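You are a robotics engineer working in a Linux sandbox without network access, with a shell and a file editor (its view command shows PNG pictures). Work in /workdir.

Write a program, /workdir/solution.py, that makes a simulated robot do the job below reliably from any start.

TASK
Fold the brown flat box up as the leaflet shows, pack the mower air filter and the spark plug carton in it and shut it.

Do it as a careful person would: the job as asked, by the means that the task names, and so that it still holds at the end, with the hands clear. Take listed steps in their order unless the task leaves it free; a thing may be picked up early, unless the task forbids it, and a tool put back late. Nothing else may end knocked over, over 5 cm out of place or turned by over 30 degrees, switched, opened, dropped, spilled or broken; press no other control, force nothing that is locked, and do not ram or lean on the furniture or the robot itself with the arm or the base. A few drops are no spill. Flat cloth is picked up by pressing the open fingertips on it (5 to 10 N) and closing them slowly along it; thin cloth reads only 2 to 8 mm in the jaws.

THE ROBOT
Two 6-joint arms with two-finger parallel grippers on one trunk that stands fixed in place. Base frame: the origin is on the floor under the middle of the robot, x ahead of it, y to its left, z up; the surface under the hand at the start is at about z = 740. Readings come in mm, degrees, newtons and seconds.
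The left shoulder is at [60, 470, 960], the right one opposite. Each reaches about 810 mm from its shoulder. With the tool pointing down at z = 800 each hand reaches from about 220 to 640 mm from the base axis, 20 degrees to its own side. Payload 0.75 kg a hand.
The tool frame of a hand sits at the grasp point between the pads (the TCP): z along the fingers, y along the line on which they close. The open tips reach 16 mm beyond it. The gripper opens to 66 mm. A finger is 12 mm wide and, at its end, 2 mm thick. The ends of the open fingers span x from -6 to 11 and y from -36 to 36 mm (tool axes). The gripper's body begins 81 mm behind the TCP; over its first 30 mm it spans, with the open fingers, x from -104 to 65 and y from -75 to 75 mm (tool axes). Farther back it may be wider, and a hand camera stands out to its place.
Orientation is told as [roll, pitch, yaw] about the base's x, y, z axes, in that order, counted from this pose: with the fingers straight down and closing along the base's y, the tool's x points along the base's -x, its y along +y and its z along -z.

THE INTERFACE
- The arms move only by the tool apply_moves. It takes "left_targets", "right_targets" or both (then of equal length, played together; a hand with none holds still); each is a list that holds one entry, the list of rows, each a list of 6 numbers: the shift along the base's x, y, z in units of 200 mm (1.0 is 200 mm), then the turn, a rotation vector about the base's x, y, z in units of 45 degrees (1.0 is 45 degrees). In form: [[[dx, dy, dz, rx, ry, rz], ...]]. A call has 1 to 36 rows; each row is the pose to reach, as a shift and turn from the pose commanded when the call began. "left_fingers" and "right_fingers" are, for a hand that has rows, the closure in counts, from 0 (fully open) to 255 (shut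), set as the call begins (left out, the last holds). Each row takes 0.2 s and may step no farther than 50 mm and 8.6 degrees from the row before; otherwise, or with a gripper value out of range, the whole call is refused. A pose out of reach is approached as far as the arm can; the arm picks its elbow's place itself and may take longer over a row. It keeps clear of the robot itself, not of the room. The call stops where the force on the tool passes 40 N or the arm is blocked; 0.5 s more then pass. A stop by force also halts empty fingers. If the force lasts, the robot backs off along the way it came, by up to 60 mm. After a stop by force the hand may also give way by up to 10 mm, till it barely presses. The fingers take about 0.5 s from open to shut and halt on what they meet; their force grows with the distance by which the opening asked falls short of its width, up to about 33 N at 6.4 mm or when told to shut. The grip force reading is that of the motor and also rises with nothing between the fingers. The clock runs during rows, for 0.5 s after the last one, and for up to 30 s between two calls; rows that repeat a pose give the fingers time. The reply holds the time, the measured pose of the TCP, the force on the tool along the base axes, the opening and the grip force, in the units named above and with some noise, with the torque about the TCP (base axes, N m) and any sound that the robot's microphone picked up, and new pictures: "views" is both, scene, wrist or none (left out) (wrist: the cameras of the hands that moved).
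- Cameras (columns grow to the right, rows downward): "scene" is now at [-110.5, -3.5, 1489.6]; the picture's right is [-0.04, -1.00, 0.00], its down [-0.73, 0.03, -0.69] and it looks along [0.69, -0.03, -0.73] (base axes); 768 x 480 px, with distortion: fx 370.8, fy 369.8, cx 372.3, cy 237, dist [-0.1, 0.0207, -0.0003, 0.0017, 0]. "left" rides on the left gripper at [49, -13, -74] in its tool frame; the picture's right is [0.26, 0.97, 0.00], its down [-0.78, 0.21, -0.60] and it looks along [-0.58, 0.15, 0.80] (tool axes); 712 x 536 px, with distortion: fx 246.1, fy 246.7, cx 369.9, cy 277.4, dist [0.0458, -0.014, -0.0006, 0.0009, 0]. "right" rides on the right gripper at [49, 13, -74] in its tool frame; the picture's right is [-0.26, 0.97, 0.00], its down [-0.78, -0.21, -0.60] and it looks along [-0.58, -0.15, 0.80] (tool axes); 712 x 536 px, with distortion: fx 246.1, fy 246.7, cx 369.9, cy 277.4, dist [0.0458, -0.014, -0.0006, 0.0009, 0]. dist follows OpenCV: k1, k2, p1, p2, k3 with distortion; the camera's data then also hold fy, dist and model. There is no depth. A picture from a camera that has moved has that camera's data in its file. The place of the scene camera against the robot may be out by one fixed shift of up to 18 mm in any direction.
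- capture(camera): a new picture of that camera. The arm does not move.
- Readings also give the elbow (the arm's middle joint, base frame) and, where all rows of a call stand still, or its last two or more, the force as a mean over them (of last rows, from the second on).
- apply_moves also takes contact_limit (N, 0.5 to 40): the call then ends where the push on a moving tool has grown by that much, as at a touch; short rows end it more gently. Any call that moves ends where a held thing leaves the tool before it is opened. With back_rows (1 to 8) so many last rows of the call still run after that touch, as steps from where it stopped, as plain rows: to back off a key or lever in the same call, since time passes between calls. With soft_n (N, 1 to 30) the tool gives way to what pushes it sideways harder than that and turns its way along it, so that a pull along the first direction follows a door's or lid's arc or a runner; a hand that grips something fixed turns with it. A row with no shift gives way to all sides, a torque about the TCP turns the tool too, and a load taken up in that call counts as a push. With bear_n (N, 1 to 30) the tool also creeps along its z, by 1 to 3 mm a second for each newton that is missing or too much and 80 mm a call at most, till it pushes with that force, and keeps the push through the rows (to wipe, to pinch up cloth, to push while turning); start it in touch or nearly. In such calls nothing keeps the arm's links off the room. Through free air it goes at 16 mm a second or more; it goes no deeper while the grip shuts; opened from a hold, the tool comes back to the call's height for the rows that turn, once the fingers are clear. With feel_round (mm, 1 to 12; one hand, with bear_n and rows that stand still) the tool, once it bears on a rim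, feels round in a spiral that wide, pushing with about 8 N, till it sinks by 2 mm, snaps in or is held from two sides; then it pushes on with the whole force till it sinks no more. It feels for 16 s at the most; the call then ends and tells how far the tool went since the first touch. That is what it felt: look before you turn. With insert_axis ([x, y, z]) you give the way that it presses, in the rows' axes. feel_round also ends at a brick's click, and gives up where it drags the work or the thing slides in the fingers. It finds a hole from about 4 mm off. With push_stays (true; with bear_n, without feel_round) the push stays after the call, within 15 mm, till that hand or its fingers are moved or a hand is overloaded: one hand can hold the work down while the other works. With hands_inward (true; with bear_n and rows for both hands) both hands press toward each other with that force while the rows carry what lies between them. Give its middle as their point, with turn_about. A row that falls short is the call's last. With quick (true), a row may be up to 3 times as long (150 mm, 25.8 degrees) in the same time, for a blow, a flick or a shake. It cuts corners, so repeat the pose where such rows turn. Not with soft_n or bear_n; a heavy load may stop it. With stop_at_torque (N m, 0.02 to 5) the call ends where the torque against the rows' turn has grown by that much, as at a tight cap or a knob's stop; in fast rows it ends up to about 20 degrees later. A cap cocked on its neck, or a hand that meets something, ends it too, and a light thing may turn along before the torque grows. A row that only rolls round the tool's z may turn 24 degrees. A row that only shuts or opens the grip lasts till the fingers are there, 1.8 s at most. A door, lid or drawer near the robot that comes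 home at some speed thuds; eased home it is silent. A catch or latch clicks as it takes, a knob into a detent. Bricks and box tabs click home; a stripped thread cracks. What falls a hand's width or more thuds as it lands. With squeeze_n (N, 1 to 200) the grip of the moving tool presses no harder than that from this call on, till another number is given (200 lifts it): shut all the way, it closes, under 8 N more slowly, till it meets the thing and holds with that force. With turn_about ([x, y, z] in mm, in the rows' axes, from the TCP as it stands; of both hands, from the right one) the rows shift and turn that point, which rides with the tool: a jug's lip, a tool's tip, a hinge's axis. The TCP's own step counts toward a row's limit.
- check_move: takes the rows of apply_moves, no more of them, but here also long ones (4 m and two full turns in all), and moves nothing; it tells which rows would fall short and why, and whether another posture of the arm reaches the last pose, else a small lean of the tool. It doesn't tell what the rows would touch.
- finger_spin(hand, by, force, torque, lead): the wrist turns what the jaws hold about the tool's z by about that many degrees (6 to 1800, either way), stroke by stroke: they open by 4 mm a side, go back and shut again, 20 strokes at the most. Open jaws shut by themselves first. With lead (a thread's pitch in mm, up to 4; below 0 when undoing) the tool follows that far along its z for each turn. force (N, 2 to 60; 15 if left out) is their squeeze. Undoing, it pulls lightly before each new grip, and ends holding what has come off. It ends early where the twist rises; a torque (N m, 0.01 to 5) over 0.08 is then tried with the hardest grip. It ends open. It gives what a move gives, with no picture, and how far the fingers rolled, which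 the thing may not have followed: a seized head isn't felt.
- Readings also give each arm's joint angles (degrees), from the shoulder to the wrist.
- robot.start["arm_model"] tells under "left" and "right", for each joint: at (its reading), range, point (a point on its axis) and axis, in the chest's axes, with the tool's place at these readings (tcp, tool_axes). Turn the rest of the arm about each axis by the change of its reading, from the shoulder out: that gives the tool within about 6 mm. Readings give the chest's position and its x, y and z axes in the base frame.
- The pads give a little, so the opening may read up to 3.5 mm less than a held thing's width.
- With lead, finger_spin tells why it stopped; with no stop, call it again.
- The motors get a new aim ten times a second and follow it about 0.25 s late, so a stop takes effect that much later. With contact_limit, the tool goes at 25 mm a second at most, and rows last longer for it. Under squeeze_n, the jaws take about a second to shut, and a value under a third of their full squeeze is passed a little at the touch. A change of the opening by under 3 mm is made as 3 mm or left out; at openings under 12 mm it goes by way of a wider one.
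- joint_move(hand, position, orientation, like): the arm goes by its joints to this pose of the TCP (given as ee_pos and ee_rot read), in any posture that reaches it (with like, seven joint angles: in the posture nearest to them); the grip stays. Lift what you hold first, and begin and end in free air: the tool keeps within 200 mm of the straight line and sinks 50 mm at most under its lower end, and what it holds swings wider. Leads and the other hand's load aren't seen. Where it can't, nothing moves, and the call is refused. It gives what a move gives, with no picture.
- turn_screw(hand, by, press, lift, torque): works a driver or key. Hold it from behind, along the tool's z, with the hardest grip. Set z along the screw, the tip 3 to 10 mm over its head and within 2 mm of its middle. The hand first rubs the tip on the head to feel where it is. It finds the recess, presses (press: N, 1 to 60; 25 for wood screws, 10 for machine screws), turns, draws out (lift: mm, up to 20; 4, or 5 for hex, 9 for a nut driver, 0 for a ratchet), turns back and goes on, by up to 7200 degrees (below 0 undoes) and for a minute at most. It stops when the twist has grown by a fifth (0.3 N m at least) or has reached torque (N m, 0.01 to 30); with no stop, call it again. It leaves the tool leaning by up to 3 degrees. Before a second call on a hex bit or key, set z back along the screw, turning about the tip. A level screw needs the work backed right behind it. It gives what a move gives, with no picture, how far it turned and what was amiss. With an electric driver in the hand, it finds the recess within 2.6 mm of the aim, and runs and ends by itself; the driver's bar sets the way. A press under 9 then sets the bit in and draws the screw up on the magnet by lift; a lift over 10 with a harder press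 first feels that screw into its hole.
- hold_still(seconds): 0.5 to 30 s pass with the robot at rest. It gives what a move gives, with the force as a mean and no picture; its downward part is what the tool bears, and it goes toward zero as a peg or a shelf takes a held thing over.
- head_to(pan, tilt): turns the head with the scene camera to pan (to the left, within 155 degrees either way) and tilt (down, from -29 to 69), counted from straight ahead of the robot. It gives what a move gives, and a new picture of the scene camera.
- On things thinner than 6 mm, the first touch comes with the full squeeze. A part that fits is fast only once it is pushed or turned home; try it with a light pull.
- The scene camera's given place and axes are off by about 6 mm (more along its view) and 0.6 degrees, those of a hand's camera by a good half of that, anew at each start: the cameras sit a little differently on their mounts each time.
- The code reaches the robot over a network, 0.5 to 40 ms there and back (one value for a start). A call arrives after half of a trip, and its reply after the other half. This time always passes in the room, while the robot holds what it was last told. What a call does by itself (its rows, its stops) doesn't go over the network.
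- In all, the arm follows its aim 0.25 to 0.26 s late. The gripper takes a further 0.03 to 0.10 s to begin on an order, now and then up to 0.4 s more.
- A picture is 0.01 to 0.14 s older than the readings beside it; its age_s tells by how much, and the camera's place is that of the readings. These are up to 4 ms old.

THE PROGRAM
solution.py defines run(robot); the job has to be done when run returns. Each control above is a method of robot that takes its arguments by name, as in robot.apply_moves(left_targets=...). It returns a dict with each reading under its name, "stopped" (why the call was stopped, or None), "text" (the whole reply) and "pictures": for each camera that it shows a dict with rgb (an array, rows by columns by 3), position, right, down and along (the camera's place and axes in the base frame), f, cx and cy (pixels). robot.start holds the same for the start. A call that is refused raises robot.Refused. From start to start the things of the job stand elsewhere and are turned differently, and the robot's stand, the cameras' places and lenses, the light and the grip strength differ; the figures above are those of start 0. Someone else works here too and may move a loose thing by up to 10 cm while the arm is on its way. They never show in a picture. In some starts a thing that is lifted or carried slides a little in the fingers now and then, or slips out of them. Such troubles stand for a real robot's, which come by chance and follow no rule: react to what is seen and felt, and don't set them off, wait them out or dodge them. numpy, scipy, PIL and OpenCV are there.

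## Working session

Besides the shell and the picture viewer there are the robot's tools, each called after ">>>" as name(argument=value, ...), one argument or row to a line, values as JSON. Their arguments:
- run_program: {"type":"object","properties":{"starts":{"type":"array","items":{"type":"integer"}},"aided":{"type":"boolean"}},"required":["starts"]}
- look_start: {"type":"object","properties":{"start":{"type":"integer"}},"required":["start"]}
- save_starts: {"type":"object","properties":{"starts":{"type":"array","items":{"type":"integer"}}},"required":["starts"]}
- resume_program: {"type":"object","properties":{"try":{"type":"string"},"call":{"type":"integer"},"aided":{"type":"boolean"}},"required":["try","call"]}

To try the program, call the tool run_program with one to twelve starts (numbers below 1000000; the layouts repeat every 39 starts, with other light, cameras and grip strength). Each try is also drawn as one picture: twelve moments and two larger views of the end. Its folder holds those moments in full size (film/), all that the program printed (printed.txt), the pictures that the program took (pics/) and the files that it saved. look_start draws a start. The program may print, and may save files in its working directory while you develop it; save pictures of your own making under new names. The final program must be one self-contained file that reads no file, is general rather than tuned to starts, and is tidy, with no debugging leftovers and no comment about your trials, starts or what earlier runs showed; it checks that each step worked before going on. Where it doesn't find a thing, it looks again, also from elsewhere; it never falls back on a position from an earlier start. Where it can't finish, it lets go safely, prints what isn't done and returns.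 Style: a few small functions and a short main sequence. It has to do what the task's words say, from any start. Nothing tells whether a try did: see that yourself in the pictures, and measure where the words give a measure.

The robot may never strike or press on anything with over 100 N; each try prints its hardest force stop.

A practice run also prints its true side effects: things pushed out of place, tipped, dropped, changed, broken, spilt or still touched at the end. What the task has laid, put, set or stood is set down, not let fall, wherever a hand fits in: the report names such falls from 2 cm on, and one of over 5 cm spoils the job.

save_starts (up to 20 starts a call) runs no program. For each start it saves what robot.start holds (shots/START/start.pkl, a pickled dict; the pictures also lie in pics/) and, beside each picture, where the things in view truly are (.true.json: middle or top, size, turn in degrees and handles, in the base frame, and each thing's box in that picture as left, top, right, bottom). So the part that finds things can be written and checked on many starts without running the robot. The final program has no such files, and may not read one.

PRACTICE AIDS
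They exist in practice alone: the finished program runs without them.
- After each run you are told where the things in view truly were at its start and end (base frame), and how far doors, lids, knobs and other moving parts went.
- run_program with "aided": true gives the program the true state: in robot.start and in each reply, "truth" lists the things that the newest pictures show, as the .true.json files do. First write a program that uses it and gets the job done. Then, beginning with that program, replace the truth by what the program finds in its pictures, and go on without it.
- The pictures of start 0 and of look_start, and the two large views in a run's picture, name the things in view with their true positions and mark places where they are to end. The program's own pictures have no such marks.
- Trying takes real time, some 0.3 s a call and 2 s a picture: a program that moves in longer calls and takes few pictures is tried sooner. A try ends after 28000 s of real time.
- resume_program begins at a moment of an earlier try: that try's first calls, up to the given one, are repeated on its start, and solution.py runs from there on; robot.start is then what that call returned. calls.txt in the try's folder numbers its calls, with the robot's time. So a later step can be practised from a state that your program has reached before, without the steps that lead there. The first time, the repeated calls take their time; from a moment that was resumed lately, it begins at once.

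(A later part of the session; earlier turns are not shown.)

```bash
cd /workdir && ls && ls dev runs | head -150 && wc -l dev/*.py
```

```text
dev
pics
runs
shots
solution.py
start0
tmp
dev:
b.sh
base.py
c0.py
cal.py
clear.py
dbg.py
dry.py
e1.py
e10.py
e11.py
e12.py
e13.py
e14.py
e15.py
e16.py
e17.py
e18.py
e19.py
e2.py
e20.py
e21.py
e22.py
e23.py
e24.py
e25.py
e26.py
e27.py
e3.py
e4.py
e5.py
e6.py
e7.py
e8.py
e9.py
fold.py
fold_old.py
front.py
geom.py
h1.py
h2.py
l.sh
lib0.py
lib1.py
lib2.py
mot.py
mot_old.py
oldfit.py
rect.py
rect2.py
shut.py
t1.py
t10.py
t11.py
t12.py
t13.py
t14.py
t2.py
t3.py
t4.py
t5.py
t6.py
t7.py
t8.py
t9.py
v.py
view.py
vis.py

runs:
003_start4
004_start28
005_start18
006_start18
007_start4
008_start4
009_start4
010_start4
011_start4
012_start4
013_start4
014_start4
015_start4
016_start4
017_start4
018_start4
019_start4
020_start4
021_start4
022_start4
023_start4
024_start4
025_start4
026_start4
027_start4
028_start4
029_start4
030_start4
031_start4
032_start4
033_start4
034_start4
035_start4
036_start4
037_start4
038_start4
039_start4
040_start4
041_start4
042_start4
043_start4
044_start4
045_start4
046_start4
047_start4
048_start4
049_start4
050_start4
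051_start4
052_start4
   174 dev/base.py
    13 dev/c0.py
    57 dev/cal.py
    25 dev/clear.py
    40 dev/dbg.py
    25 dev/dry.py
    16 dev/e1.py
    28 dev/e10.py
    10 dev/e11.py
    18 dev/e12.py
    13 dev/e13.py
    21 dev/e14.py
     8 dev/e15.py
    14 dev/e16.py
     6 dev/e17.py
    25 dev/e18.py
    15 dev/e19.py
    33 dev/e2.py
    11 dev/e20.py
     9 dev/e21.py
     6 dev/e22.py
     6 dev/e23.py
     8 dev/e24.py
     4 dev/e25.py
    12 dev/e26.py
     4 dev/e27.py
    32 dev/e3.py
    11 dev/e4.py
    24 dev/e5.py
    24 dev/e6.py
    20 dev/e7.py
    26 dev/e8.py
    29 dev/e9.py
   186 dev/fold.py
    97 dev/fold_old.py
    54 dev/front.py
    29 dev/geom.py
    37 dev/h1.py
    12 dev/h2.py
    43 dev/lib0.py
    22 dev/lib1.py
    52 dev/lib2.py
   200 dev/mot.py
   165 dev/mot_old.py
    36 dev/oldfit.py
    18 dev/rect.py
    24 dev/rect2.py
    92 dev/shut.py
     9 dev/t1.py
    13 dev/t10.py
    13 dev/t11.py
    20 dev/t12.py
    10 dev/t13.py
    13 dev/t14.py
    14 dev/t2.py
    16 dev/t3.py
    24 dev/t4.py
    16 dev/t5.py
    42 dev/t6.py
    15 dev/t7.py
    25 dev/t8.py
    16 dev/t9.py
    16 dev/v.py
    16 dev/view.py
   306 dev/vis.py
  2418 total
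```

```bash
cd /workdir && cat dev/base.py dev/mot.py dev/cal.py
```

```text
import numpy as np
import cv2
from scipy.optimize import least_squares
from scipy.spatial.transform import Rotation

TABLE = 740.0
CARD = 3.0


# ---------------------------------------------------------------- geometry

def turn(axis, degrees):
    """Rotation matrix about an axis."""
    return from_rotvec(unit(axis) * degrees)


def pose(rotation=np.eye(3), position=(0, 0, 0)):
    frame = np.eye(4)
    frame[:3, :3], frame[:3, 3] = rotation, position
    return frame


def about(point, axis, degrees):
    """The motion that turns about an axis through a point."""
    rotation = turn(axis, degrees)
    return pose(rotation, point - rotation @ point)


def apply(frame, points):
    return np.asarray(points, float) @ frame[:3, :3].T + frame[:3, 3]


def unit(vector):
    vector = np.asarray(vector, float)
    return vector / np.linalg.norm(vector, axis=-1, keepdims=True)


def rotvec(rotation):
    return Rotation.from_matrix(rotation).as_rotvec(degrees=True)


def from_rotvec(degrees):
    return cv2.Rodrigues(np.radians(np.asarray(degrees, float)))[0]


def between(a, b, share):
    """The pose that lies this share of the way from a to b."""
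    rotation = from_rotvec(rotvec(b[:3, :3] @ a[:3, :3].T) * share) @ a[:3, :3]
    return pose(rotation, a[:3, 3] + (b[:3, 3] - a[:3, 3]) * share)


def gap(a, b):
    """Distance and angle between two poses."""
    return np.linalg.norm(a[:3, 3] - b[:3, 3]), np.linalg.norm(rotvec(b[:3, :3] @ a[:3, :3].T))


def shifted(frame, shift):
    return pose(position=shift) @ frame


inv = np.linalg.inv
X, Y, Z = np.eye(3)
TOOL_DOWN = np.diag([-1.0, 1.0, -1.0])


# ---------------------------------------------------------------- the arms' kinematics

UPPER_ARM, UPPER_BEND, FOREARM, HAND = 305.9, 11.3, 300.0, 199.7
JOINT_LOW = np.array([-175.0, -104, 2, -175, -105, -175])
JOINT_HIGH = np.array([175.0, 70, 178, 175, 126, 175])
SIDE = {'left': 1, 'right': -1}


def shoulder(hand):
    return np.array([60.0, 470.0 * SIDE[hand], 960.0])


def chain(hand, q):
    """Tool pose, and a point and the axis of each joint, at the joint angles q."""
    s = SIDE[hand]
    r1 = turn(Z, -s * q[0])
    elbow = shoulder(hand) + r1 @ turn(Y, q[1] + UPPER_BEND) @ Z * UPPER_ARM
    r3 = r1 @ turn(Y, q[1] + q[2] - 90)
    wrist = elbow + r3 @ X * FOREARM
    r5 = r3 @ turn(X, -s * q[3]) @ turn(Y, q[4])
    r6 = r5 @ turn(X, -s * q[5])
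    tool = pose(r6 @ turn(Y, 90), wrist + r6 @ X * HAND)
    points = np.array([shoulder(hand), shoulder(hand), elbow, wrist, wrist, wrist])
    axes = np.array([-s * Z, r1 @ Y, r1 @ Y, -s * r3 @ X, r5 @ Y, -s * r6 @ X])
    return tool, points, axes


def forward(hand, q):
    return chain(hand, q)[0]


def inverse(hand, tool, like=None):
    """Joint angles (elbow up) that reach a tool pose, nearest to `like`; None if it is too far."""
    s = SIDE[hand]
    arm = tool[:3, 3] - tool[:3, 2] * HAND - shoulder(hand)
    reach = np.linalg.norm(arm)
    if reach > UPPER_ARM + FOREARM - 0.01:
        return None
    q1 = -s * np.degrees(np.arctan2(arm[1], arm[0]))
    inner = np.degrees(np.arccos((UPPER_ARM ** 2 + FOREARM ** 2 - reach ** 2) / (2 * UPPER_ARM * FOREARM)))
    lift = np.degrees(np.arcsin(FOREARM * np.sin(np.radians(inner)) / reach))
    q2 = np.degrees(np.arccos(arm[2] / reach)) - lift - UPPER_BEND
    q3 = 180 - inner + UPPER_BEND
    rest = (turn(Z, -s * q1) @ turn(Y, q2 + q3 - 90)).T @ tool[:3, :3] @ turn(Y, -90)
    q5 = np.degrees(np.arccos(np.clip(rest[0, 0], -1, 1)))
    q4 = -s * np.degrees(np.arctan2(rest[1, 0], -rest[2, 0]))
    q6 = -s * np.degrees(np.arctan2(rest[0, 1], rest[0, 2]))
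    options = [np.array([q1, q2, q3, q4, q5, q6]),
               np.array([q1, q2, q3, q4 - 180 * np.sign(q4), -q5, q6 - 180 * np.sign(q6)])]
    if like is None:
        return options[0]
    for q in options:
        q[[3, 5]] += 360 * np.round((like[[3, 5]] - q[[3, 5]]) / 360)
    return min(options, key=lambda q: np.abs(q - like).sum())


def read_pose(reply, hand):
    rotation = Rotation.from_euler('xyz', reply[hand + '_ee_rot'], degrees=True).as_matrix()
    return pose(rotation @ TOOL_DOWN, reply[hand + '_ee_pos'])


def read_joints(reply, hand):
    return np.delete(np.array(reply[hand + '_joint angles'], float), 2)


# ---------------------------------------------------------------- the box

def mirrored(half):
    return half + [(-x, y) for x, y in reversed(half)]


def box_panels():
    """name: (parent, point on the crease, crease axis, outline) in the flat box's frame: the origin is under
    the middle of the bottom, y points to the lid, and a positive angle folds a panel up."""
    panels = {
        'bottom': (None, (0, 0), X, mirrored([(91.5, -81.5), (91.5, 81.5)])),
        'front': ('bottom', (0, -81.5), -X, mirrored([(93.2, -130.5), (93.2, -87), (91.5, -81.5)])),
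        'rim': ('front', (0, -130.5), -X, mirrored([(89, -137.3), (89, -130.5)])),
        'inner': ('rim', (0, -137.3), -X, mirrored([(33, -184.7), (34.7, -187.7), (66.3, -187.7), (68, -184.7),
                                                    (85.7, -184.7), (88.7, -137.3)])),
        'back': ('bottom', (0, 81.5), X, mirrored([(91.5, 81.5), (91.5, 130.5)])),
        'lid': ('back', (0, 130.5), X, mirrored([(88.3, 130.5), (88.3, 283.5)])),
        'flap': ('lid', (0, 283.5), X, mirrored([(82.7, 283.5), (71, 324.3)])),
    }
    for s, tag in ((1, '+'), (-1, '-')):
        def sided(outline):
            return [(s * x, y) for x, y in outline][::s]
        panels['side' + tag] = ('bottom', (s * 91.5, 0), -s * Y,
                                sided([(91.5, -78.3), (140.7, -78.3), (140.7, 78.3), (91.5, 78.3)]))
        panels['front ear' + tag] = ('side' + tag, (0, -78.3), -X,
                                     sided([(95, -138.3), (128.7, -138.3), (138.7, -118.3), (138.7, -78.3), (95, -78.3)]))
        panels['back ear' + tag] = ('side' + tag, (0, 78.3), X,
                                    sided([(95, 78.3), (138.7, 78.3), (138.7, 114.3), (128.7, 134.3), (95, 134.3)]))
        panels['wing' + tag] = ('lid', (s * 87, 0), -s * Y,
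                                sided([(88.3, 136.7), (98, 140), (106, 146), (113, 154), (121, 167), (128.3, 181),
                                       (128.3, 261), (88.3, 276)]))
    return {name: (parent, np.array([*point, CARD / 2]), axis, np.array(outline, float))
            for name, (parent, point, axis, outline) in panels.items()}


PANELS = box_panels()


def panel_frames(folds):
    """For each panel the motion from its flat place to its folded one."""
    frames = {None: np.eye(4)}
    for name, (parent, point, axis, _) in PANELS.items():
        frames[name] = frames[parent] @ about(point, axis, folds.get(name, 0.0))
    return frames


# ---------------------------------------------------------------- moving

class Trouble(Exception):
    """A step did not work and cannot be mended."""


COMPLIANCE = np.array([0.37, 0.2, 0.22, 0.6, 0.4, 0.6])  # degrees that each joint gives for 1 N m


def joint_torques(hand, joints, force, point=(0, 0, 0), torque=np.zeros(3)):
    """The torque (N m) on each joint from a force at a point of the tool, and from a torque on it."""
    tool, points, axes = chain(hand, joints)
    return np.cross(axes, apply(tool, point) - points) @ force / 1000 + axes @ torque


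def gravity(hand, joints):
    """Roughly the torque (N m) that the arm's weight puts on each joint."""
    tool, points, axes = chain(hand, joints)
    masses = ((0.8, (points[0] + points[2]) / 2, 1), (0.9, (points[2] + points[3]) / 2, 2), (0.9, apply(tool, [-10, 0, -110]), 5))
    return np.array([sum(mass * np.cross(centre - points[j], -Z) @ axes[j] / 102 for mass, centre, last in masses if j <= last)
                     for j in range(6)])


def jacobian(hand, joints):
    """The tool's shift (base axes) and turn (its own axes) for one degree of each joint."""
    tool, points, axes = chain(hand, joints)
    return np.vstack([np.radians(np.cross(axes, tool[:3, 3] - points)).T, (axes @ tool[:3, :3]).T])


class Arm:
    """One arm. Its joints come to rest off their command, by a bias, a sag under the arm's weight and a play from
    friction. A Kalman filter learns these, and the error of `aim`, the commanded pose; the rows make up for them."""

    def __init__(self, hand, belief, reply):
        self.hand, self.belief, self.contact, self.carrying = hand, belief, np.zeros(3), False
        self.read(reply)
        self.lag = np.array([[-0.1, 0, 0, 0, -0.1, 0], [0, 0.2, 0.06, 0.6, 0.3, 0], [0.15, 1.0, 0.45, 0.2, 0.2, 0.2]])
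        self.cov = np.diag(np.r_[[0.1, 0.3, 0.3, 0.1, 0.1, 0.1], [0, 0.05, 0.08, 0.2, 0.2, 0],
                                 [0.05, 0.2, 0.15, 0.07, 0.07, 0.07], np.zeros(6)] ** 2)
        self.restart()

    def restart(self):
        """At the start and after a stop, the command is known only from where the arm stands and how it strains."""
        self.wanted, self.way, self.travel = self.joints, np.zeros(6), np.zeros(6)
        self.press = 0.0
        self.aim = forward(self.hand, self.joints - (self.lag * self.causes(self.joints)).sum(0) - COMPLIANCE * self.strain)
        self.doubt_aim()

    def doubt_aim(self):
        self.cov[18:, :] = self.cov[:, 18:] = 0
        self.cov[18:, 18:] = np.diag([2.5, 2.5, 3, 0.5, 0.5, 0.3]) ** 2

    def causes(self, joints):
        return np.array([np.ones(6), gravity(self.hand, joints), -self.way * max(0.45, 1 - self.press / 30)])

    def tool(self):
        """Where the tool truly is."""
        return forward(self.hand, self.joints + self.belief[self.hand + ' joints'])

    def goal(self):
        """Where the tool was last asked to be."""
        return forward(self.hand, self.wanted + self.belief[self.hand + ' joints'])

    def solve(self, path, joints=None):
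        """The joint readings along a path of true tool poses; None if the arm cannot follow it."""
        zero = self.belief[self.hand + ' joints']
        joints, result = self.wanted if joints is None else joints, []
        for tool in path:
            following = inverse(self.hand, tool, joints + zero)
            if following is None:
                note('Traceback: too far', tool[:3, 3], tool[:3, 2])
                return None
            following = following - zero
            if ((following < JOINT_LOW + [3, 3, 16, 3, 3, 3]).any() or (following > JOINT_HIGH - 3).any()
                    or np.abs(following - joints).max() > 30):
                note('Traceback: limit', joints, following, tool[:3, 3])
                return None
            joints = following
            result.append(joints)
        return result

    def rows(self, course, press):
        """The rows for a course of joint readings, while the point `contact` bears down with `press` newtons."""
        start, rows = self.aim, []
        for joints in course:
            step = joints - self.wanted
            self.travel = np.where(step * self.travel >= 0, self.travel + step, step)
            self.way = np.clip(self.way + step / 0.12, -1, 1)
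            self.cov[range(6), range(6)] += np.array([1, 6, 6, 2, 3, 2]) ** 2 * 1e-4 * min(np.abs(step[:5]).max(), 3)
            self.wanted = joints
            self.press += np.clip(press - self.press, -8, 5)
            give = COMPLIANCE * joint_torques(self.hand, joints, -Z * self.press, self.contact)
            aim = forward(self.hand, joints + give - (self.lag * self.causes(joints)).sum(0))
            distance, angle = gap(self.aim, aim)
            self.aim = between(self.aim, aim, 1 / max(1, distance / 49, angle / 8.4))
            rows.append([*(self.aim[:3, 3] - start[:3, 3]) / 200, *rotvec(self.aim[:3, :3] @ start[:3, :3].T) / 45])
        return rows

    def read(self, reply):
        self.joints = inverse(self.hand, read_pose(reply, self.hand), read_joints(reply, self.hand))
        if self.joints is None:
            self.joints = read_joints(reply, self.hand)
        self.opening = reply[self.hand + '_grip_width']
        self.strain = joint_torques(self.hand, self.joints, reply[self.hand + '_contact_force'], torque=reply[self.hand + '_torque'])

    def learn(self):
        """After a move through free air: learns from the joints that moved how far they trail."""
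        moved = (np.abs(self.way) == 1) & (np.abs(self.travel) > 0.2)
        sent, causes = inverse(self.hand, self.aim, self.joints), self.causes(self.joints)
        if sent is None or not moved.any():
            return
        slopes = np.hstack([*map(np.diag, causes), np.linalg.pinv(jacobian(self.hand, sent))])[moved]
        surprise = (self.joints - sent - (self.lag * causes).sum(0))[moved]
        gain = self.cov @ slopes.T @ inv(slopes @ self.cov @ slopes.T + np.eye(moved.sum()) * 0.07 ** 2)
        change = gain @ surprise
        self.cov -= gain @ slopes @ self.cov
        self.lag += change[:18].reshape(3, 6)
        self.lag[2] = np.clip(self.lag[2], 0.05, 2.0)
        self.aim = shifted(self.aim @ pose(from_rotvec(change[21:])), change[18:21])


def sample(start, waypoints, speed):
    """Poses, one for each row, along straight lines through the waypoints at `speed` mm a row, easing in at the end."""
    corners = [start, *waypoints]
    lengths = [max(d / speed, a / min(5.5, speed * 0.5), 1e-6) for d, a in map(gap, corners, corners[1:])]
    marks = np.r_[0, np.cumsum(lengths)]
    easing = [d for d in (1.5 / speed, 5 / speed, 12 / speed, 24 / speed) if d < min(1.6, marks[-1] * 0.8) and speed > 3]
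    steady = marks[-1] - max(easing, default=0)
    times = np.r_[np.linspace(0, steady, int(np.ceil(steady)) + 1)[1:], marks[-1] - np.array([0, *easing][-2::-1])]
    legs = np.clip(np.searchsorted(marks, times) - 1, 0, len(lengths) - 1)
    return [between(corners[i], corners[i + 1], (t - marks[i]) / lengths[i]) for i, t in zip(legs, times)]


class Rig:
    """The robot with what is known about it and about the box."""

    def __init__(self, robot):
        self.robot, self.reply, self.belief = robot, robot.start, Belief()
        self.arms = {hand: Arm(hand, self.belief, robot.start) for hand in SIDE}

    def play(self, courses, fingers=None, free=True, press=0.0, **options):
        """Plays courses of joint readings, for one hand or both together."""
        count = max(max(len(course), int(abs(press - self.arms[hand].press) / 5) + 1) for hand, course in courses.items())
        courses = {hand: [course[min(i, len(course) - 1)] for i in range(count + 1)] for hand, course in courses.items()}
        for first in range(0, count + 1, 36):
            call = {hand + '_targets': [self.arms[hand].rows(course[first:first + 36], press)] for hand, course in courses.items()}
            call.update({hand + '_fingers': int(round(255 * (1 - width / 66))) for hand, width in (fingers or {}).items()})
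            self.reply = self.robot.apply_moves(**call, **options)
            for arm in self.arms.values():
                arm.read(self.reply)
            for hand in courses: KD.append((hand,self.reply['stopped'],self.arms[hand].aim,self.arms[hand].joints,self.arms[hand].strain,self.arms[hand].way))
            if self.reply['stopped'] or 'out of reach' in self.reply['text']:
                for hand in courses:
                    self.arms[hand].restart()
                note('stopped', self.reply['stopped'] or [l for l in self.reply['text'].splitlines() if 'out of reach' in l])
                return False
        for hand in courses if free and not press else ():
            self.arms[hand].learn()
        return True

    def move(self, hand, *waypoints, speed=28.0, fingers=None, free=True, settle=None, **options):
        """Moves the tool through true poses; with `settle`, goes on until it is that near to the last one."""
        arm = self.arms[hand]
        course = arm.solve(sample(arm.goal(), waypoints, speed))
        if course is None:
            raise Trouble(f'the {hand} arm cannot follow its path')
        done = self.play({hand: course}, None if fingers is None else {hand: fingers}, free, **options)
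        if not done and len(waypoints) == 1 and 'left the tool' in self.reply['text'] and not arm.carrying:
            done = self.play({hand: arm.solve(sample(arm.goal(), waypoints, speed))}, None if fingers is None else {hand: fingers}, free, **options)
        for _ in range(4 if done and settle else 0):
            if gap(arm.tool(), arm.goal())[0] < settle:
                break
            arm.wanted = arm.joints
            self.play({hand: [course[-1]]})
        told(self, hand)
        return done

    def swing(self, hand, tool, *onward, **options):
        """Goes to a pose in free air by turning each joint evenly, never below the move's lower end; then straight on."""
        start, end = self.arms[hand].wanted + self.belief[hand + ' joints'], inverse(hand, tool)
        if end is None:
            raise Trouble(f'the {hand} arm cannot reach')
        path = [forward(hand, start + (end - start) * share) for share in np.linspace(0, 1, 11)]
        floor = min(apply(path[0], PAD)[2], apply(tool, PAD)[2])
        return self.move(hand, *[raised(step, floor) for step in path[1:]], *onward, **options)

    def look(self, camera, reaches=(12, 8, 5, 3, 3), creases=(), angles=()):
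        """Takes a picture and fits the box to it, trying `angles` on the `creases`. Returns how many edge points agree."""
        belief, reply = self.belief, {**self.reply, **self.robot.capture(camera=camera)}
        view = View(reply['pictures'][camera])
        before = belief.x.copy(), belief.cov.copy()
        agreed = belief.update(camera, view, reply, reaches, carried_by(creases))
        if creases:
            belief.scan(camera, view, reply, creases, angles)
            belief.loosen('box', [1.5, 1.5, 0.5])
            agreed = belief.update(camera, view, reply, (5, 3, 3))
        keep_look(self, camera, reply, before, agreed)
        return agreed


# ---------------------------------------------------------------- getting to know the arms

def tool_frame(pointing, jaw, position=(0, 0, 0)):
    """The tool's pose with the fingers along `pointing` and its y as near to `jaw` as can be."""
    z = unit(pointing)
    y = unit(jaw - z * (z @ jaw))
    return pose(np.array([np.cross(y, z), y, z]).T, position)


def park(hand):
    return pose(TOOL_DOWN, [340, 400 * SIDE[hand], 1000])


def survey_poses(rig, hand):
    """Tool poses of varied lean and roll from which the hand's camera sees the flat box."""
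    arm, middle = rig.arms[hand], apply(rig.belief.box(), [0, 20 + 50 * SIDE[hand], 0])
    heading = unit((middle - shoulder(hand)) * [1, 1, 0])
    across = np.cross(Z, heading)
    poses = []
    for lean, swing, roll in ((10, 0, 20), (45, 25, -50), (20, -25, 70), (35, 0, 0), (5, 15, -20)):
        pointing = turn(heading, swing * SIDE[hand]) @ turn(across, -lean) @ -Z
        frame = tool_frame(pointing, turn(Z, roll * SIDE[hand]) @ across)
        sight = frame[:3, :3] @ unit([-0.25, 0, 1])
        place = middle - sight * 130 / -sight[2]
        place[0] = np.clip(place[0], 290 + 120 * pointing[0], 440)
        for _ in range(40):
            joints = inverse(hand, shifted(frame, place))
            if joints is not None and joints[2] > 40:
                break
            place = place + unit((shoulder(hand) - place) * [0.3, 1, 0]) * 10
        poses.append(shifted(frame, place))
    return poses


def survey(rig):
    """Finds the flat box and learns the arms' and cameras' errors from it."""
    belief = rig.belief
    for hand in SIDE:
        view = View(rig.robot.start['pictures'][hand])
        shift = mount_shift(view, inv(read_pose(rig.robot.start, hand)) @ view.pose)
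        belief.expect(hand + ' mount', [*shift, 0, 0, 0], [0.7, 0.7, 1.0, 0.25, 0.25, 0.25])
    rig.play({hand: arm.solve(sample(arm.goal(), [park(hand)], 28)) for hand, arm in rig.arms.items()})
    reply = rig.robot.head_to(pan=3, tilt=54)
    belief.expect('box', find_flat_box(View(reply['pictures']['scene'])), [20, 20, 4])
    belief.update('scene', View(reply['pictures']['scene']), reply)
    for hand in SIDE:
        for count, tool in enumerate(survey_poses(rig, hand)):
            try:
                rig.move(hand, tool)
            except Trouble:
                note('skip')
                continue
            rig.look(hand, (40, 25, 12, 6, 3, 3) if count < 3 else (12, 6, 3, 3))
        note(hand, belief[hand + ' joints'], belief.doubt(hand + ' joints'), belief[hand + ' mount'], *rig.arms[hand].lag)
        rig.move(hand, park(hand))
```

```bash
cd /workdir && cat dev/fold.py dev/front.py dev/shut.py
```

```text
# ---------------------------------------------------------------- handling card

PAD = np.array([3.8, 0, 16])  # the middle of the shut fingers' end, in the tool's frame
CLEAR = TABLE + 110  # a height for the fingertips that clears the box while its lid lies flat


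def sind(degrees):
    return np.sin(np.radians(degrees))


def cosd(degrees):
    return np.cos(np.radians(degrees))


def tip(opening, finger):
    """The end of one finger (-1 or 1) in the tool's frame."""
    return PAD + Y * finger * (opening / 2 + 2)


def placed(frame, local, point):
    """The pose, turned as `frame`, that puts a point of the tool on a place."""
    return pose(frame[:3, :3], np.asarray(point, float) - frame[:3, :3] @ local)


def raised(tool, height=CLEAR):
    return shifted(tool, Z * max(0.0, height - apply(tool, PAD)[2]))


def crease_frame(name, along=0.0):
    """A frame on a flat panel's crease, in the box's frame: x points out over the panel, z up."""
    _, point, axis, _ = PANELS[name]
    outward = np.cross(Z, axis)
    return pose(np.array([outward, np.cross(Z, outward), Z]).T, point + np.abs(axis) * along)


def panel_pose(rig, name, **folds):
    """The motion from a panel's place in the flat box to its place in the room."""
    return rig.belief.box() @ panel_frames({**rig.belief.folds(), **folds})[name]


def bearing(force):
    """Options of a move that keeps pressing straight down."""
    return dict(press=force, bear_n=force, push_stays=True, insert_axis=[0, 0, -1])


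def bear(rig, hand, tool, contact, force, opening):
    """Sets a point of the tool down on what lies under it at this pose, and bears on it."""
    arm = rig.arms[hand]
    arm.contact = contact
    rig.swing(hand, raised(tool), shifted(tool, Z * 30), fingers=opening)
    rig.move(hand, shifted(tool, Z * 6), settle=2.0)
    rig.move(hand, tool, speed=3, free=False)
    rig.move(hand, tool, press=force)


def lift_off(rig, hand, height=45.0):
    """Ends a press by going straight up."""
    arm = rig.arms[hand]
    rig.move(hand, shifted(arm.goal(), Z * height), speed=10, free=False)
    arm.restart()


def watch(rig, hand, creases=(), angles=(), spread=(6, 6, 2)):
    rig.belief.loosen('box', spread)
    n = rig.look(hand, (28, 16, 9, 5, 3), creases, angles)
    cl(rig, hand)
    return n


def pivot(arm, axis, degrees):
    """Poses that turn the tool about the point with which it bears."""
    start = arm.goal()
    return [about(apply(start, arm.contact), axis, degrees * share) @ start for share in np.linspace(0, 1, 5)[1:]]


def hold_down(rig, hand, point, lean, force):
    """Presses the shut fingers, leaning toward their own arm, on a point of the box's bottom plane."""
    frame = tool_frame([0, -SIDE[hand] * sind(lean), -cosd(lean)], -SIDE[hand] * -X)
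    tool = rig.belief.box() @ placed(frame, PAD, [*point, CARD][:3])
    bear(rig, hand, tool, PAD, force, 0)
    rig.move(hand, tool, **bearing(force))


def jaw_span(width, inset, lean, angle):
    """The opening at which leaning jaws, whose inner tip stands `inset` inside a crease, hold its panel at this angle."""
    reach = np.linspace(0, width, 50)
    x, z = inset + reach * cosd(angle) + CARD / 2 * sind(angle), reach * sind(angle) - CARD / 2 * (1 + cosd(angle))
    touched = z * cosd(lean) - x * sind(lean) > -2
    return (x * cosd(lean) + z * sind(lean))[touched].max(initial=0)


def pinch(rig, name, along, width, wanted):
    """Raises a panel with the left hand: the inner fingertip holds the card down inside the crease, the outer finger
    bears on the panel's edge, and the hand leans over and shuts. It folds so far that `wanted` degrees may stay."""
    arm, angle = rig.arms['left'], rig.belief[name]
    flat = angle < 5
    inset = min(60 - width, 12) if flat else min(0.92 * width, 57 - width * cosd(angle))
    lean, top = (-2.8, 18) if flat else (-1.0, np.interp(inset, [18, 34], [49, 35]))
    force, squeeze = (24, 16) if flat else (21, 13)
    crease = rig.C = rig.belief.box() @ crease_frame(name, along)
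    flip = np.sign(crease_frame(name)[:2, 0].sum())

    def standing(lean, opening):
        arm.contact = tip(opening, -flip)
        return crease @ placed(tool_frame([sind(lean), 0, -cosd(lean)], flip * X), arm.contact, [-inset - 2, 0, CARD / 2])

    span = jaw_span(width, inset, lean, angle)
    bear(rig, 'left', standing(lean, min(span + 9, 66)), arm.contact, force, min(span + 9, 66))
    rig.move('left', standing(lean, span), fingers=span - 6, squeeze_n=squeeze, speed=3, **bearing(force))
    last = max(jaw_span(width, inset, top, wanted / 0.6) - 2, 0)
    for _ in range(9):
        before, upright = arm.opening, lean < top
        lean, opening = min(lean + (21 if flat else 12.5), top), max(arm.opening - 10, last)
        rig.move('left', standing(lean, (arm.opening + opening) / 2), fingers=opening, squeeze_n=squeeze if upright else 20, speed=8, **bearing(force))
        if lean == top and (arm.opening < last + 4 or arm.opening > before - 2 or angle < 18):
            break
    peek(rig, 'left', f'last {last:.1f}')
    rig.robot.hold_still(seconds=12 if arm.opening < 0.5 * width else 3)
    rig.move('left', standing(lean, arm.opening), **bearing(7))
    for share in (0.33, 0.67, 1.0)[0 if arm.opening < 35 else 2 * flat or 1:]:
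        opening = arm.opening + (66 - arm.opening) * share
        rig.move('left', standing(top + (15 - top) * share, opening), fingers=opening, speed=10, **bearing(7))
    lift_off(rig, 'left', 20)
    rig.move('left', raised(standing(0, 66)))


def crease_up(rig, name, along, width, wanted):
    """Pinches a panel up, again and again, until it rests at about `wanted` degrees."""
    for _ in range(7):
        if rig.belief[name] >= wanted - 4:
            return
        pinch(rig, name, along, width, wanted)
        watch(rig, 'left', [name], np.arange(0, 120, 3.0))
    raise Trouble(f'the {name} does not stay up')


def face_grip(rig, name, point, pointing, flip):
    """The tool's pose for a grip on both faces of a panel; point and pointing are given in the flat box."""
    return panel_pose(rig, name) @ placed(tool_frame(pointing, flip * Z), PAD, [*point, CARD / 2])


def take_wall(rig, hand, tool, squeeze=25):
    rig.swing(hand, raised(tool), shifted(tool, -tool[:3, 2] * 30), fingers=26)
    rig.move(hand, tool, settle=1.5)
    rig.move(hand, tool, fingers=0, squeeze_n=squeeze, free=False)
    return 0.5 < rig.arms[hand].opening < 5


def leave_wall(rig, hand):
    arm = rig.arms[hand]
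    rig.move(hand, arm.goal(), fingers=24, free=False)
    away = shifted(arm.goal(), -arm.goal()[:3, 2] * 45)
    rig.move(hand, away, raised(away))


def carry_box(rig, x, y, yaw):
    """Slides the box to a place by its far side wall."""
    tool = face_grip(rig, 'side+', (120, 0), -X, -1)
    note('grip', take_wall(rig, 'left', tool))
    box = rig.belief.box()
    rig.move('left', *[between(box, pose(turn(Z, yaw), [x, y, TABLE]), share) @ inv(box) @ tool for share in (0.25, 0.5, 0.75, 1)], speed=8, settle=1.5)
    rig.belief.expect('box', [x, y, yaw], [3, 3, 2])
    leave_wall(rig, 'left')
    watch(rig, 'left')


def fold_ear(rig, name, over=160):
    s, end = (1 if name[-1] == '+' else -1), (1 if name.startswith('back') else -1)
    arm, start = rig.arms['left'], rig.belief[name]
    crease = panel_pose(rig, 'side' + name[-1]) @ crease_frame(name)

    def arc(tool, first, last):
        return [about(crease[:3, 3], -crease[:3, 1], a - start) @ tool for a in np.linspace(first, last, int(abs(last - first) / 10) + 2)]
    grips = [face_grip(rig, name, (s * 121, end * 110), -s * X, flip) for flip in (1, -1)]
    tool = min(grips, key=lambda tool: abs(inverse('left', arc(tool, start, over / 2)[-1])[5]))
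    rig.C = rig.belief.box()
    note('grip', take_wall(rig, 'left', tool))
    rig.move('left', *arc(tool, start, over), speed=10, free=False)
    peek(rig, 'left')
    rig.robot.hold_still(seconds=15)
    rig.move('left', *arc(tool, over, 0.56 * over), speed=10, free=False)
    rig.belief.expect(name, 0.56 * over, 5)
    leave_wall(rig, 'left')
    watch(rig, 'left')


def chain_point(front, upper, inset):
    """A point (box frame) on the inner wall's outer face, `inset` from its edge, at these angles of the front
    wall and of the two creases above it together."""
    rim = np.clip(upper - 13, upper / 2, 93)
    return apply(panel_frames({'front': front, 'rim': rim, 'inner': upper - rim})['inner'], [0, -184.7 + inset, 0])


def raise_front(rig):
    arm, box = rig.arms['right'], rig.belief.box()
    rig.C = box

    def at(point):
        return box @ placed(tool_frame([0, sind(45), -cosd(45)], Y), PAD - Y * 33, point)

    bear(rig, 'right', at([0, -196, 1.5]), tip(66, -1), 3, 66)
    rig.move('right', at([0, -180, 1.5]), speed=4, press=3)
    rig.move('right', *[at(chain_point(a, 8 + a / 6, min(5 + a / 4, 15))) for a in range(10, 90, 10)], speed=8, free=False)
    peek(rig, 'scene')
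    rig.move('right', at([0, -190, 75]), free=False, speed=15)
    peek(rig, 'right')


def roll_front(rig):
    arm, box = rig.arms['right'], rig.belief.box()

    def at(point, lean=45, opening=66):
        return box @ placed(tool_frame([0, sind(lean), -cosd(lean)], Y), PAD + Y * opening / 2, point)

    rig.move('right', at([0, -185, 100]), at([0, -175, 62]), at(chain_point(45, 0, 10)))
    rig.move('right', *[at(chain_point(a, a / 4, 8)) for a in (60, 70, 80, 88)], speed=8, free=False)
    peek(rig, 'scene')
    arm.contact = tip(66, 1)
    for upper, lean, press in ((40, 40, 4), (60, 32, 8), (80, 22, 11), (100, 10, 12)):
        rig.move('right', at(chain_point(88, upper, 4 + upper / 10), lean), speed=8, press=press)
        peek(rig, 'scene')
    save_state(rig, 'f')
    for upper, lean in ((110, 8), (125, 6), (140, 0), (160, 0)):
        point = chain_point(90, upper, 14)
        opening = point[1] + 83.5
        arm.contact = tip(opening, 1)
        rig.move('right', at(point, lean, opening), fingers=opening, squeeze_n=200, speed=6, press=min(12, (175 - upper) / 4))
        peek(rig, 'right')
        if upper == 125:
            lift_off(rig, 'left')
            rig.swing('left', raised(rig.arms['left'].goal()), park('left'))
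    rig.move('right', at([0, -78, 17], 0, 0), fingers=0, speed=6, free=False)
    note([l for l in rig.reply['text'].splitlines() if l.split(':')[0] not in rig.reply])
    peek(rig, 'right')
    rig.move('right', arm.goal(), fingers=30, free=False)
    peek(rig, 'right')
    rig.move('right', raised(arm.goal()))
    watch(rig, 'right')


def on_card(name, place, **folds):
    """A point (box frame) on a panel's outer face, in the middle of the box's width; `place` is its y on the flat box."""
    return apply(panel_frames(folds)[name], [0, place, 0])


def lid_pusher(rig, back, lid=0.0, inset=34.0, opening=0.0, lean=45.0):
    """The left tool's pose that bears on the lid's outer face with its upper finger, `inset` from the lid's end."""
    frame = tool_frame([0, -sind(lean), -cosd(lean)], Y)
    return rig.belief.box() @ placed(frame, PAD - Y * (opening / 2 + 1), on_card('lid', 283.5 - inset, back=back, lid=lid))


def push_back_wall(rig, below):
    """The left fingers go under the lid, where it would be at the angle `below`, and push it upright."""
    start = lid_pusher(rig, below)
    behind = shifted(start, rig.belief.box()[:3, 1] * 55)
    rig.move('left', raised(rig.arms['left'].goal(), TABLE + 170), raised(behind, TABLE + 170), behind, fingers=6, settle=2)
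    rig.move('left', start, fingers=0)
    rig.move('left', *[lid_pusher(rig, back) for back in np.linspace(below, 91, 9)], lid_pusher(rig, 91, 12), speed=14, free=False)


def raise_lid(rig, angle=68):
    """The right hand holds the tray. The left takes the flap and pulls lid and back wall up together, which
    makes the back wall's crease the softer one, and then pushes them upright."""
    box = rig.C = rig.belief.box()

    def lifted(back, pull):
        frames = panel_frames({'back': back, 'flap': rig.belief['flap']})
        grip = placed(tool_frame(-Y, -Z), PAD, [0, 299, CARD / 2])
        return shifted(box @ frames['flap'] @ grip, (box @ frames['lid'])[:3, 1] * pull)

    note('grip', take_wall(rig, 'right', face_grip(rig, 'side-', (-121, -25), [cosd(35), sind(35), 0], -1)))
    note('grip', take_wall(rig, 'left', lifted(0, 0)))
    rig.move('left', *[lifted(back, 2) for back in np.linspace(0, angle, 7)], speed=14, free=False)
    peek(rig)
    rig.move('left', *[lifted(back, 0) for back in np.linspace(angle, 22, 4)], speed=18, free=False)
    leave_wall(rig, 'left')
    peek(rig)
    push_back_wall(rig, 7)
    rig.robot.hold_still(seconds=4)
    rig.move('left', *[lid_pusher(rig, back) for back in (75, 60, 45, 30)], shifted(lid_pusher(rig, 30), box[:3, 1] * 55), speed=20, free=False)
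    leave_wall(rig, 'right')
    peek(rig)


def corner_grip(rig, lid, flap):
    """The right tool's pose and opening with one fingertip on the lid and the other on the flap."""
    upper, lower = on_card('lid', 283.5 - 26, back=90, lid=lid), on_card('flap', 283.5 + 25, back=90, lid=lid, flap=flap)
    across = upper - lower
    return rig.belief.box() @ placed(tool_frame(np.cross(across, X), across), PAD, (upper + lower) / 2), np.linalg.norm(across) - 1


def shut_lid(rig):
    box = rig.C = rig.belief.box()
    left, right, flap = rig.arms['left'], rig.arms['right'], rig.belief['flap']

    def poke(point, lean=50):
        return box @ placed(tool_frame([0, sind(lean), -cosd(lean)], Y), PAD, point)

    bear(rig, 'right', poke([0, -77.5, 53]), PAD, 22, 0)
    push_back_wall(rig, 25)
    rig.move('left', lid_pusher(rig, 91, 12, 60), speed=10, free=False)
    rig.move('left', lid_pusher(rig, 91, 20, 75, 55), lid_pusher(rig, 91, 35, 95, 55), lid_pusher(rig, 90, 57, 108, 55, 40), fingers=55, speed=10, free=False)
    peek(rig)
    save_state(rig, 'm')
    rig.move('right', poke([0, -77.5, 75]), speed=6, free=False)
    peek(rig)
    high, opening = corner_grip(rig, 42, flap - 25)
    rig.move('right', poke([0, -120, 110]), poke([0, -110, 190], 25), shifted(high, Z * 25), fingers=opening, settle=2)
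    peek(rig)
    rig.move('right', *[corner_grip(rig, lid, flap - 25)[0] for lid in (42, 48, 54, 60)], speed=10, free=False)
    peek(rig)
    extra = np.zeros(3)
    for lid, angle in ((60, flap), (61, 78), (63, 92), (68, 100), (72, 103), (75, 104), (77.5, 104)):
        goal, opening = corner_grip(rig, lid, angle)
        rig.move('right', shifted(goal, extra), fingers=opening, squeeze_n=200, speed=5, free=False)
        left.read(rig.reply)
        pushed = (inv(box) @ left.tool())[:3] @ [*tip(left.opening, 1), 1]
        extra += 0.8 * ((goal - right.tool())[:3, 3] + box[:3, 1] * (pushed[1] - 85.5) - extra * 0)
        peek(rig, 'right', f'{lid} {angle:.0f} extra {extra} pushed {pushed}')
    right.contact = tip(opening, 1)
    upper = [on_card('lid', 283.5 - 24, back=90, lid=lid) for lid in (78, 84, 90)]
    rig.move('right', *[shifted(box @ placed(tool_frame([0, sind(lean), -cosd(lean)], Y), tip(50, 1), point), extra * [0, 0, 1]) for point, lean in zip(upper, (20, 8, 0))], fingers=50, speed=6, free=False)
    peek(rig)
    rig.move('right', right.goal(), press=12)
    peek(rig)
    rig.move('left', shifted(left.goal(), [0, 40, 50]), free=False)
    rig.move('right', shifted(right.goal(), Z * 30), shifted(right.goal(), [0, -100, 80]), speed=10, free=False)
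    peek(rig)
    rig.robot.hold_still(seconds=20)
    peek(rig, 'right')
```

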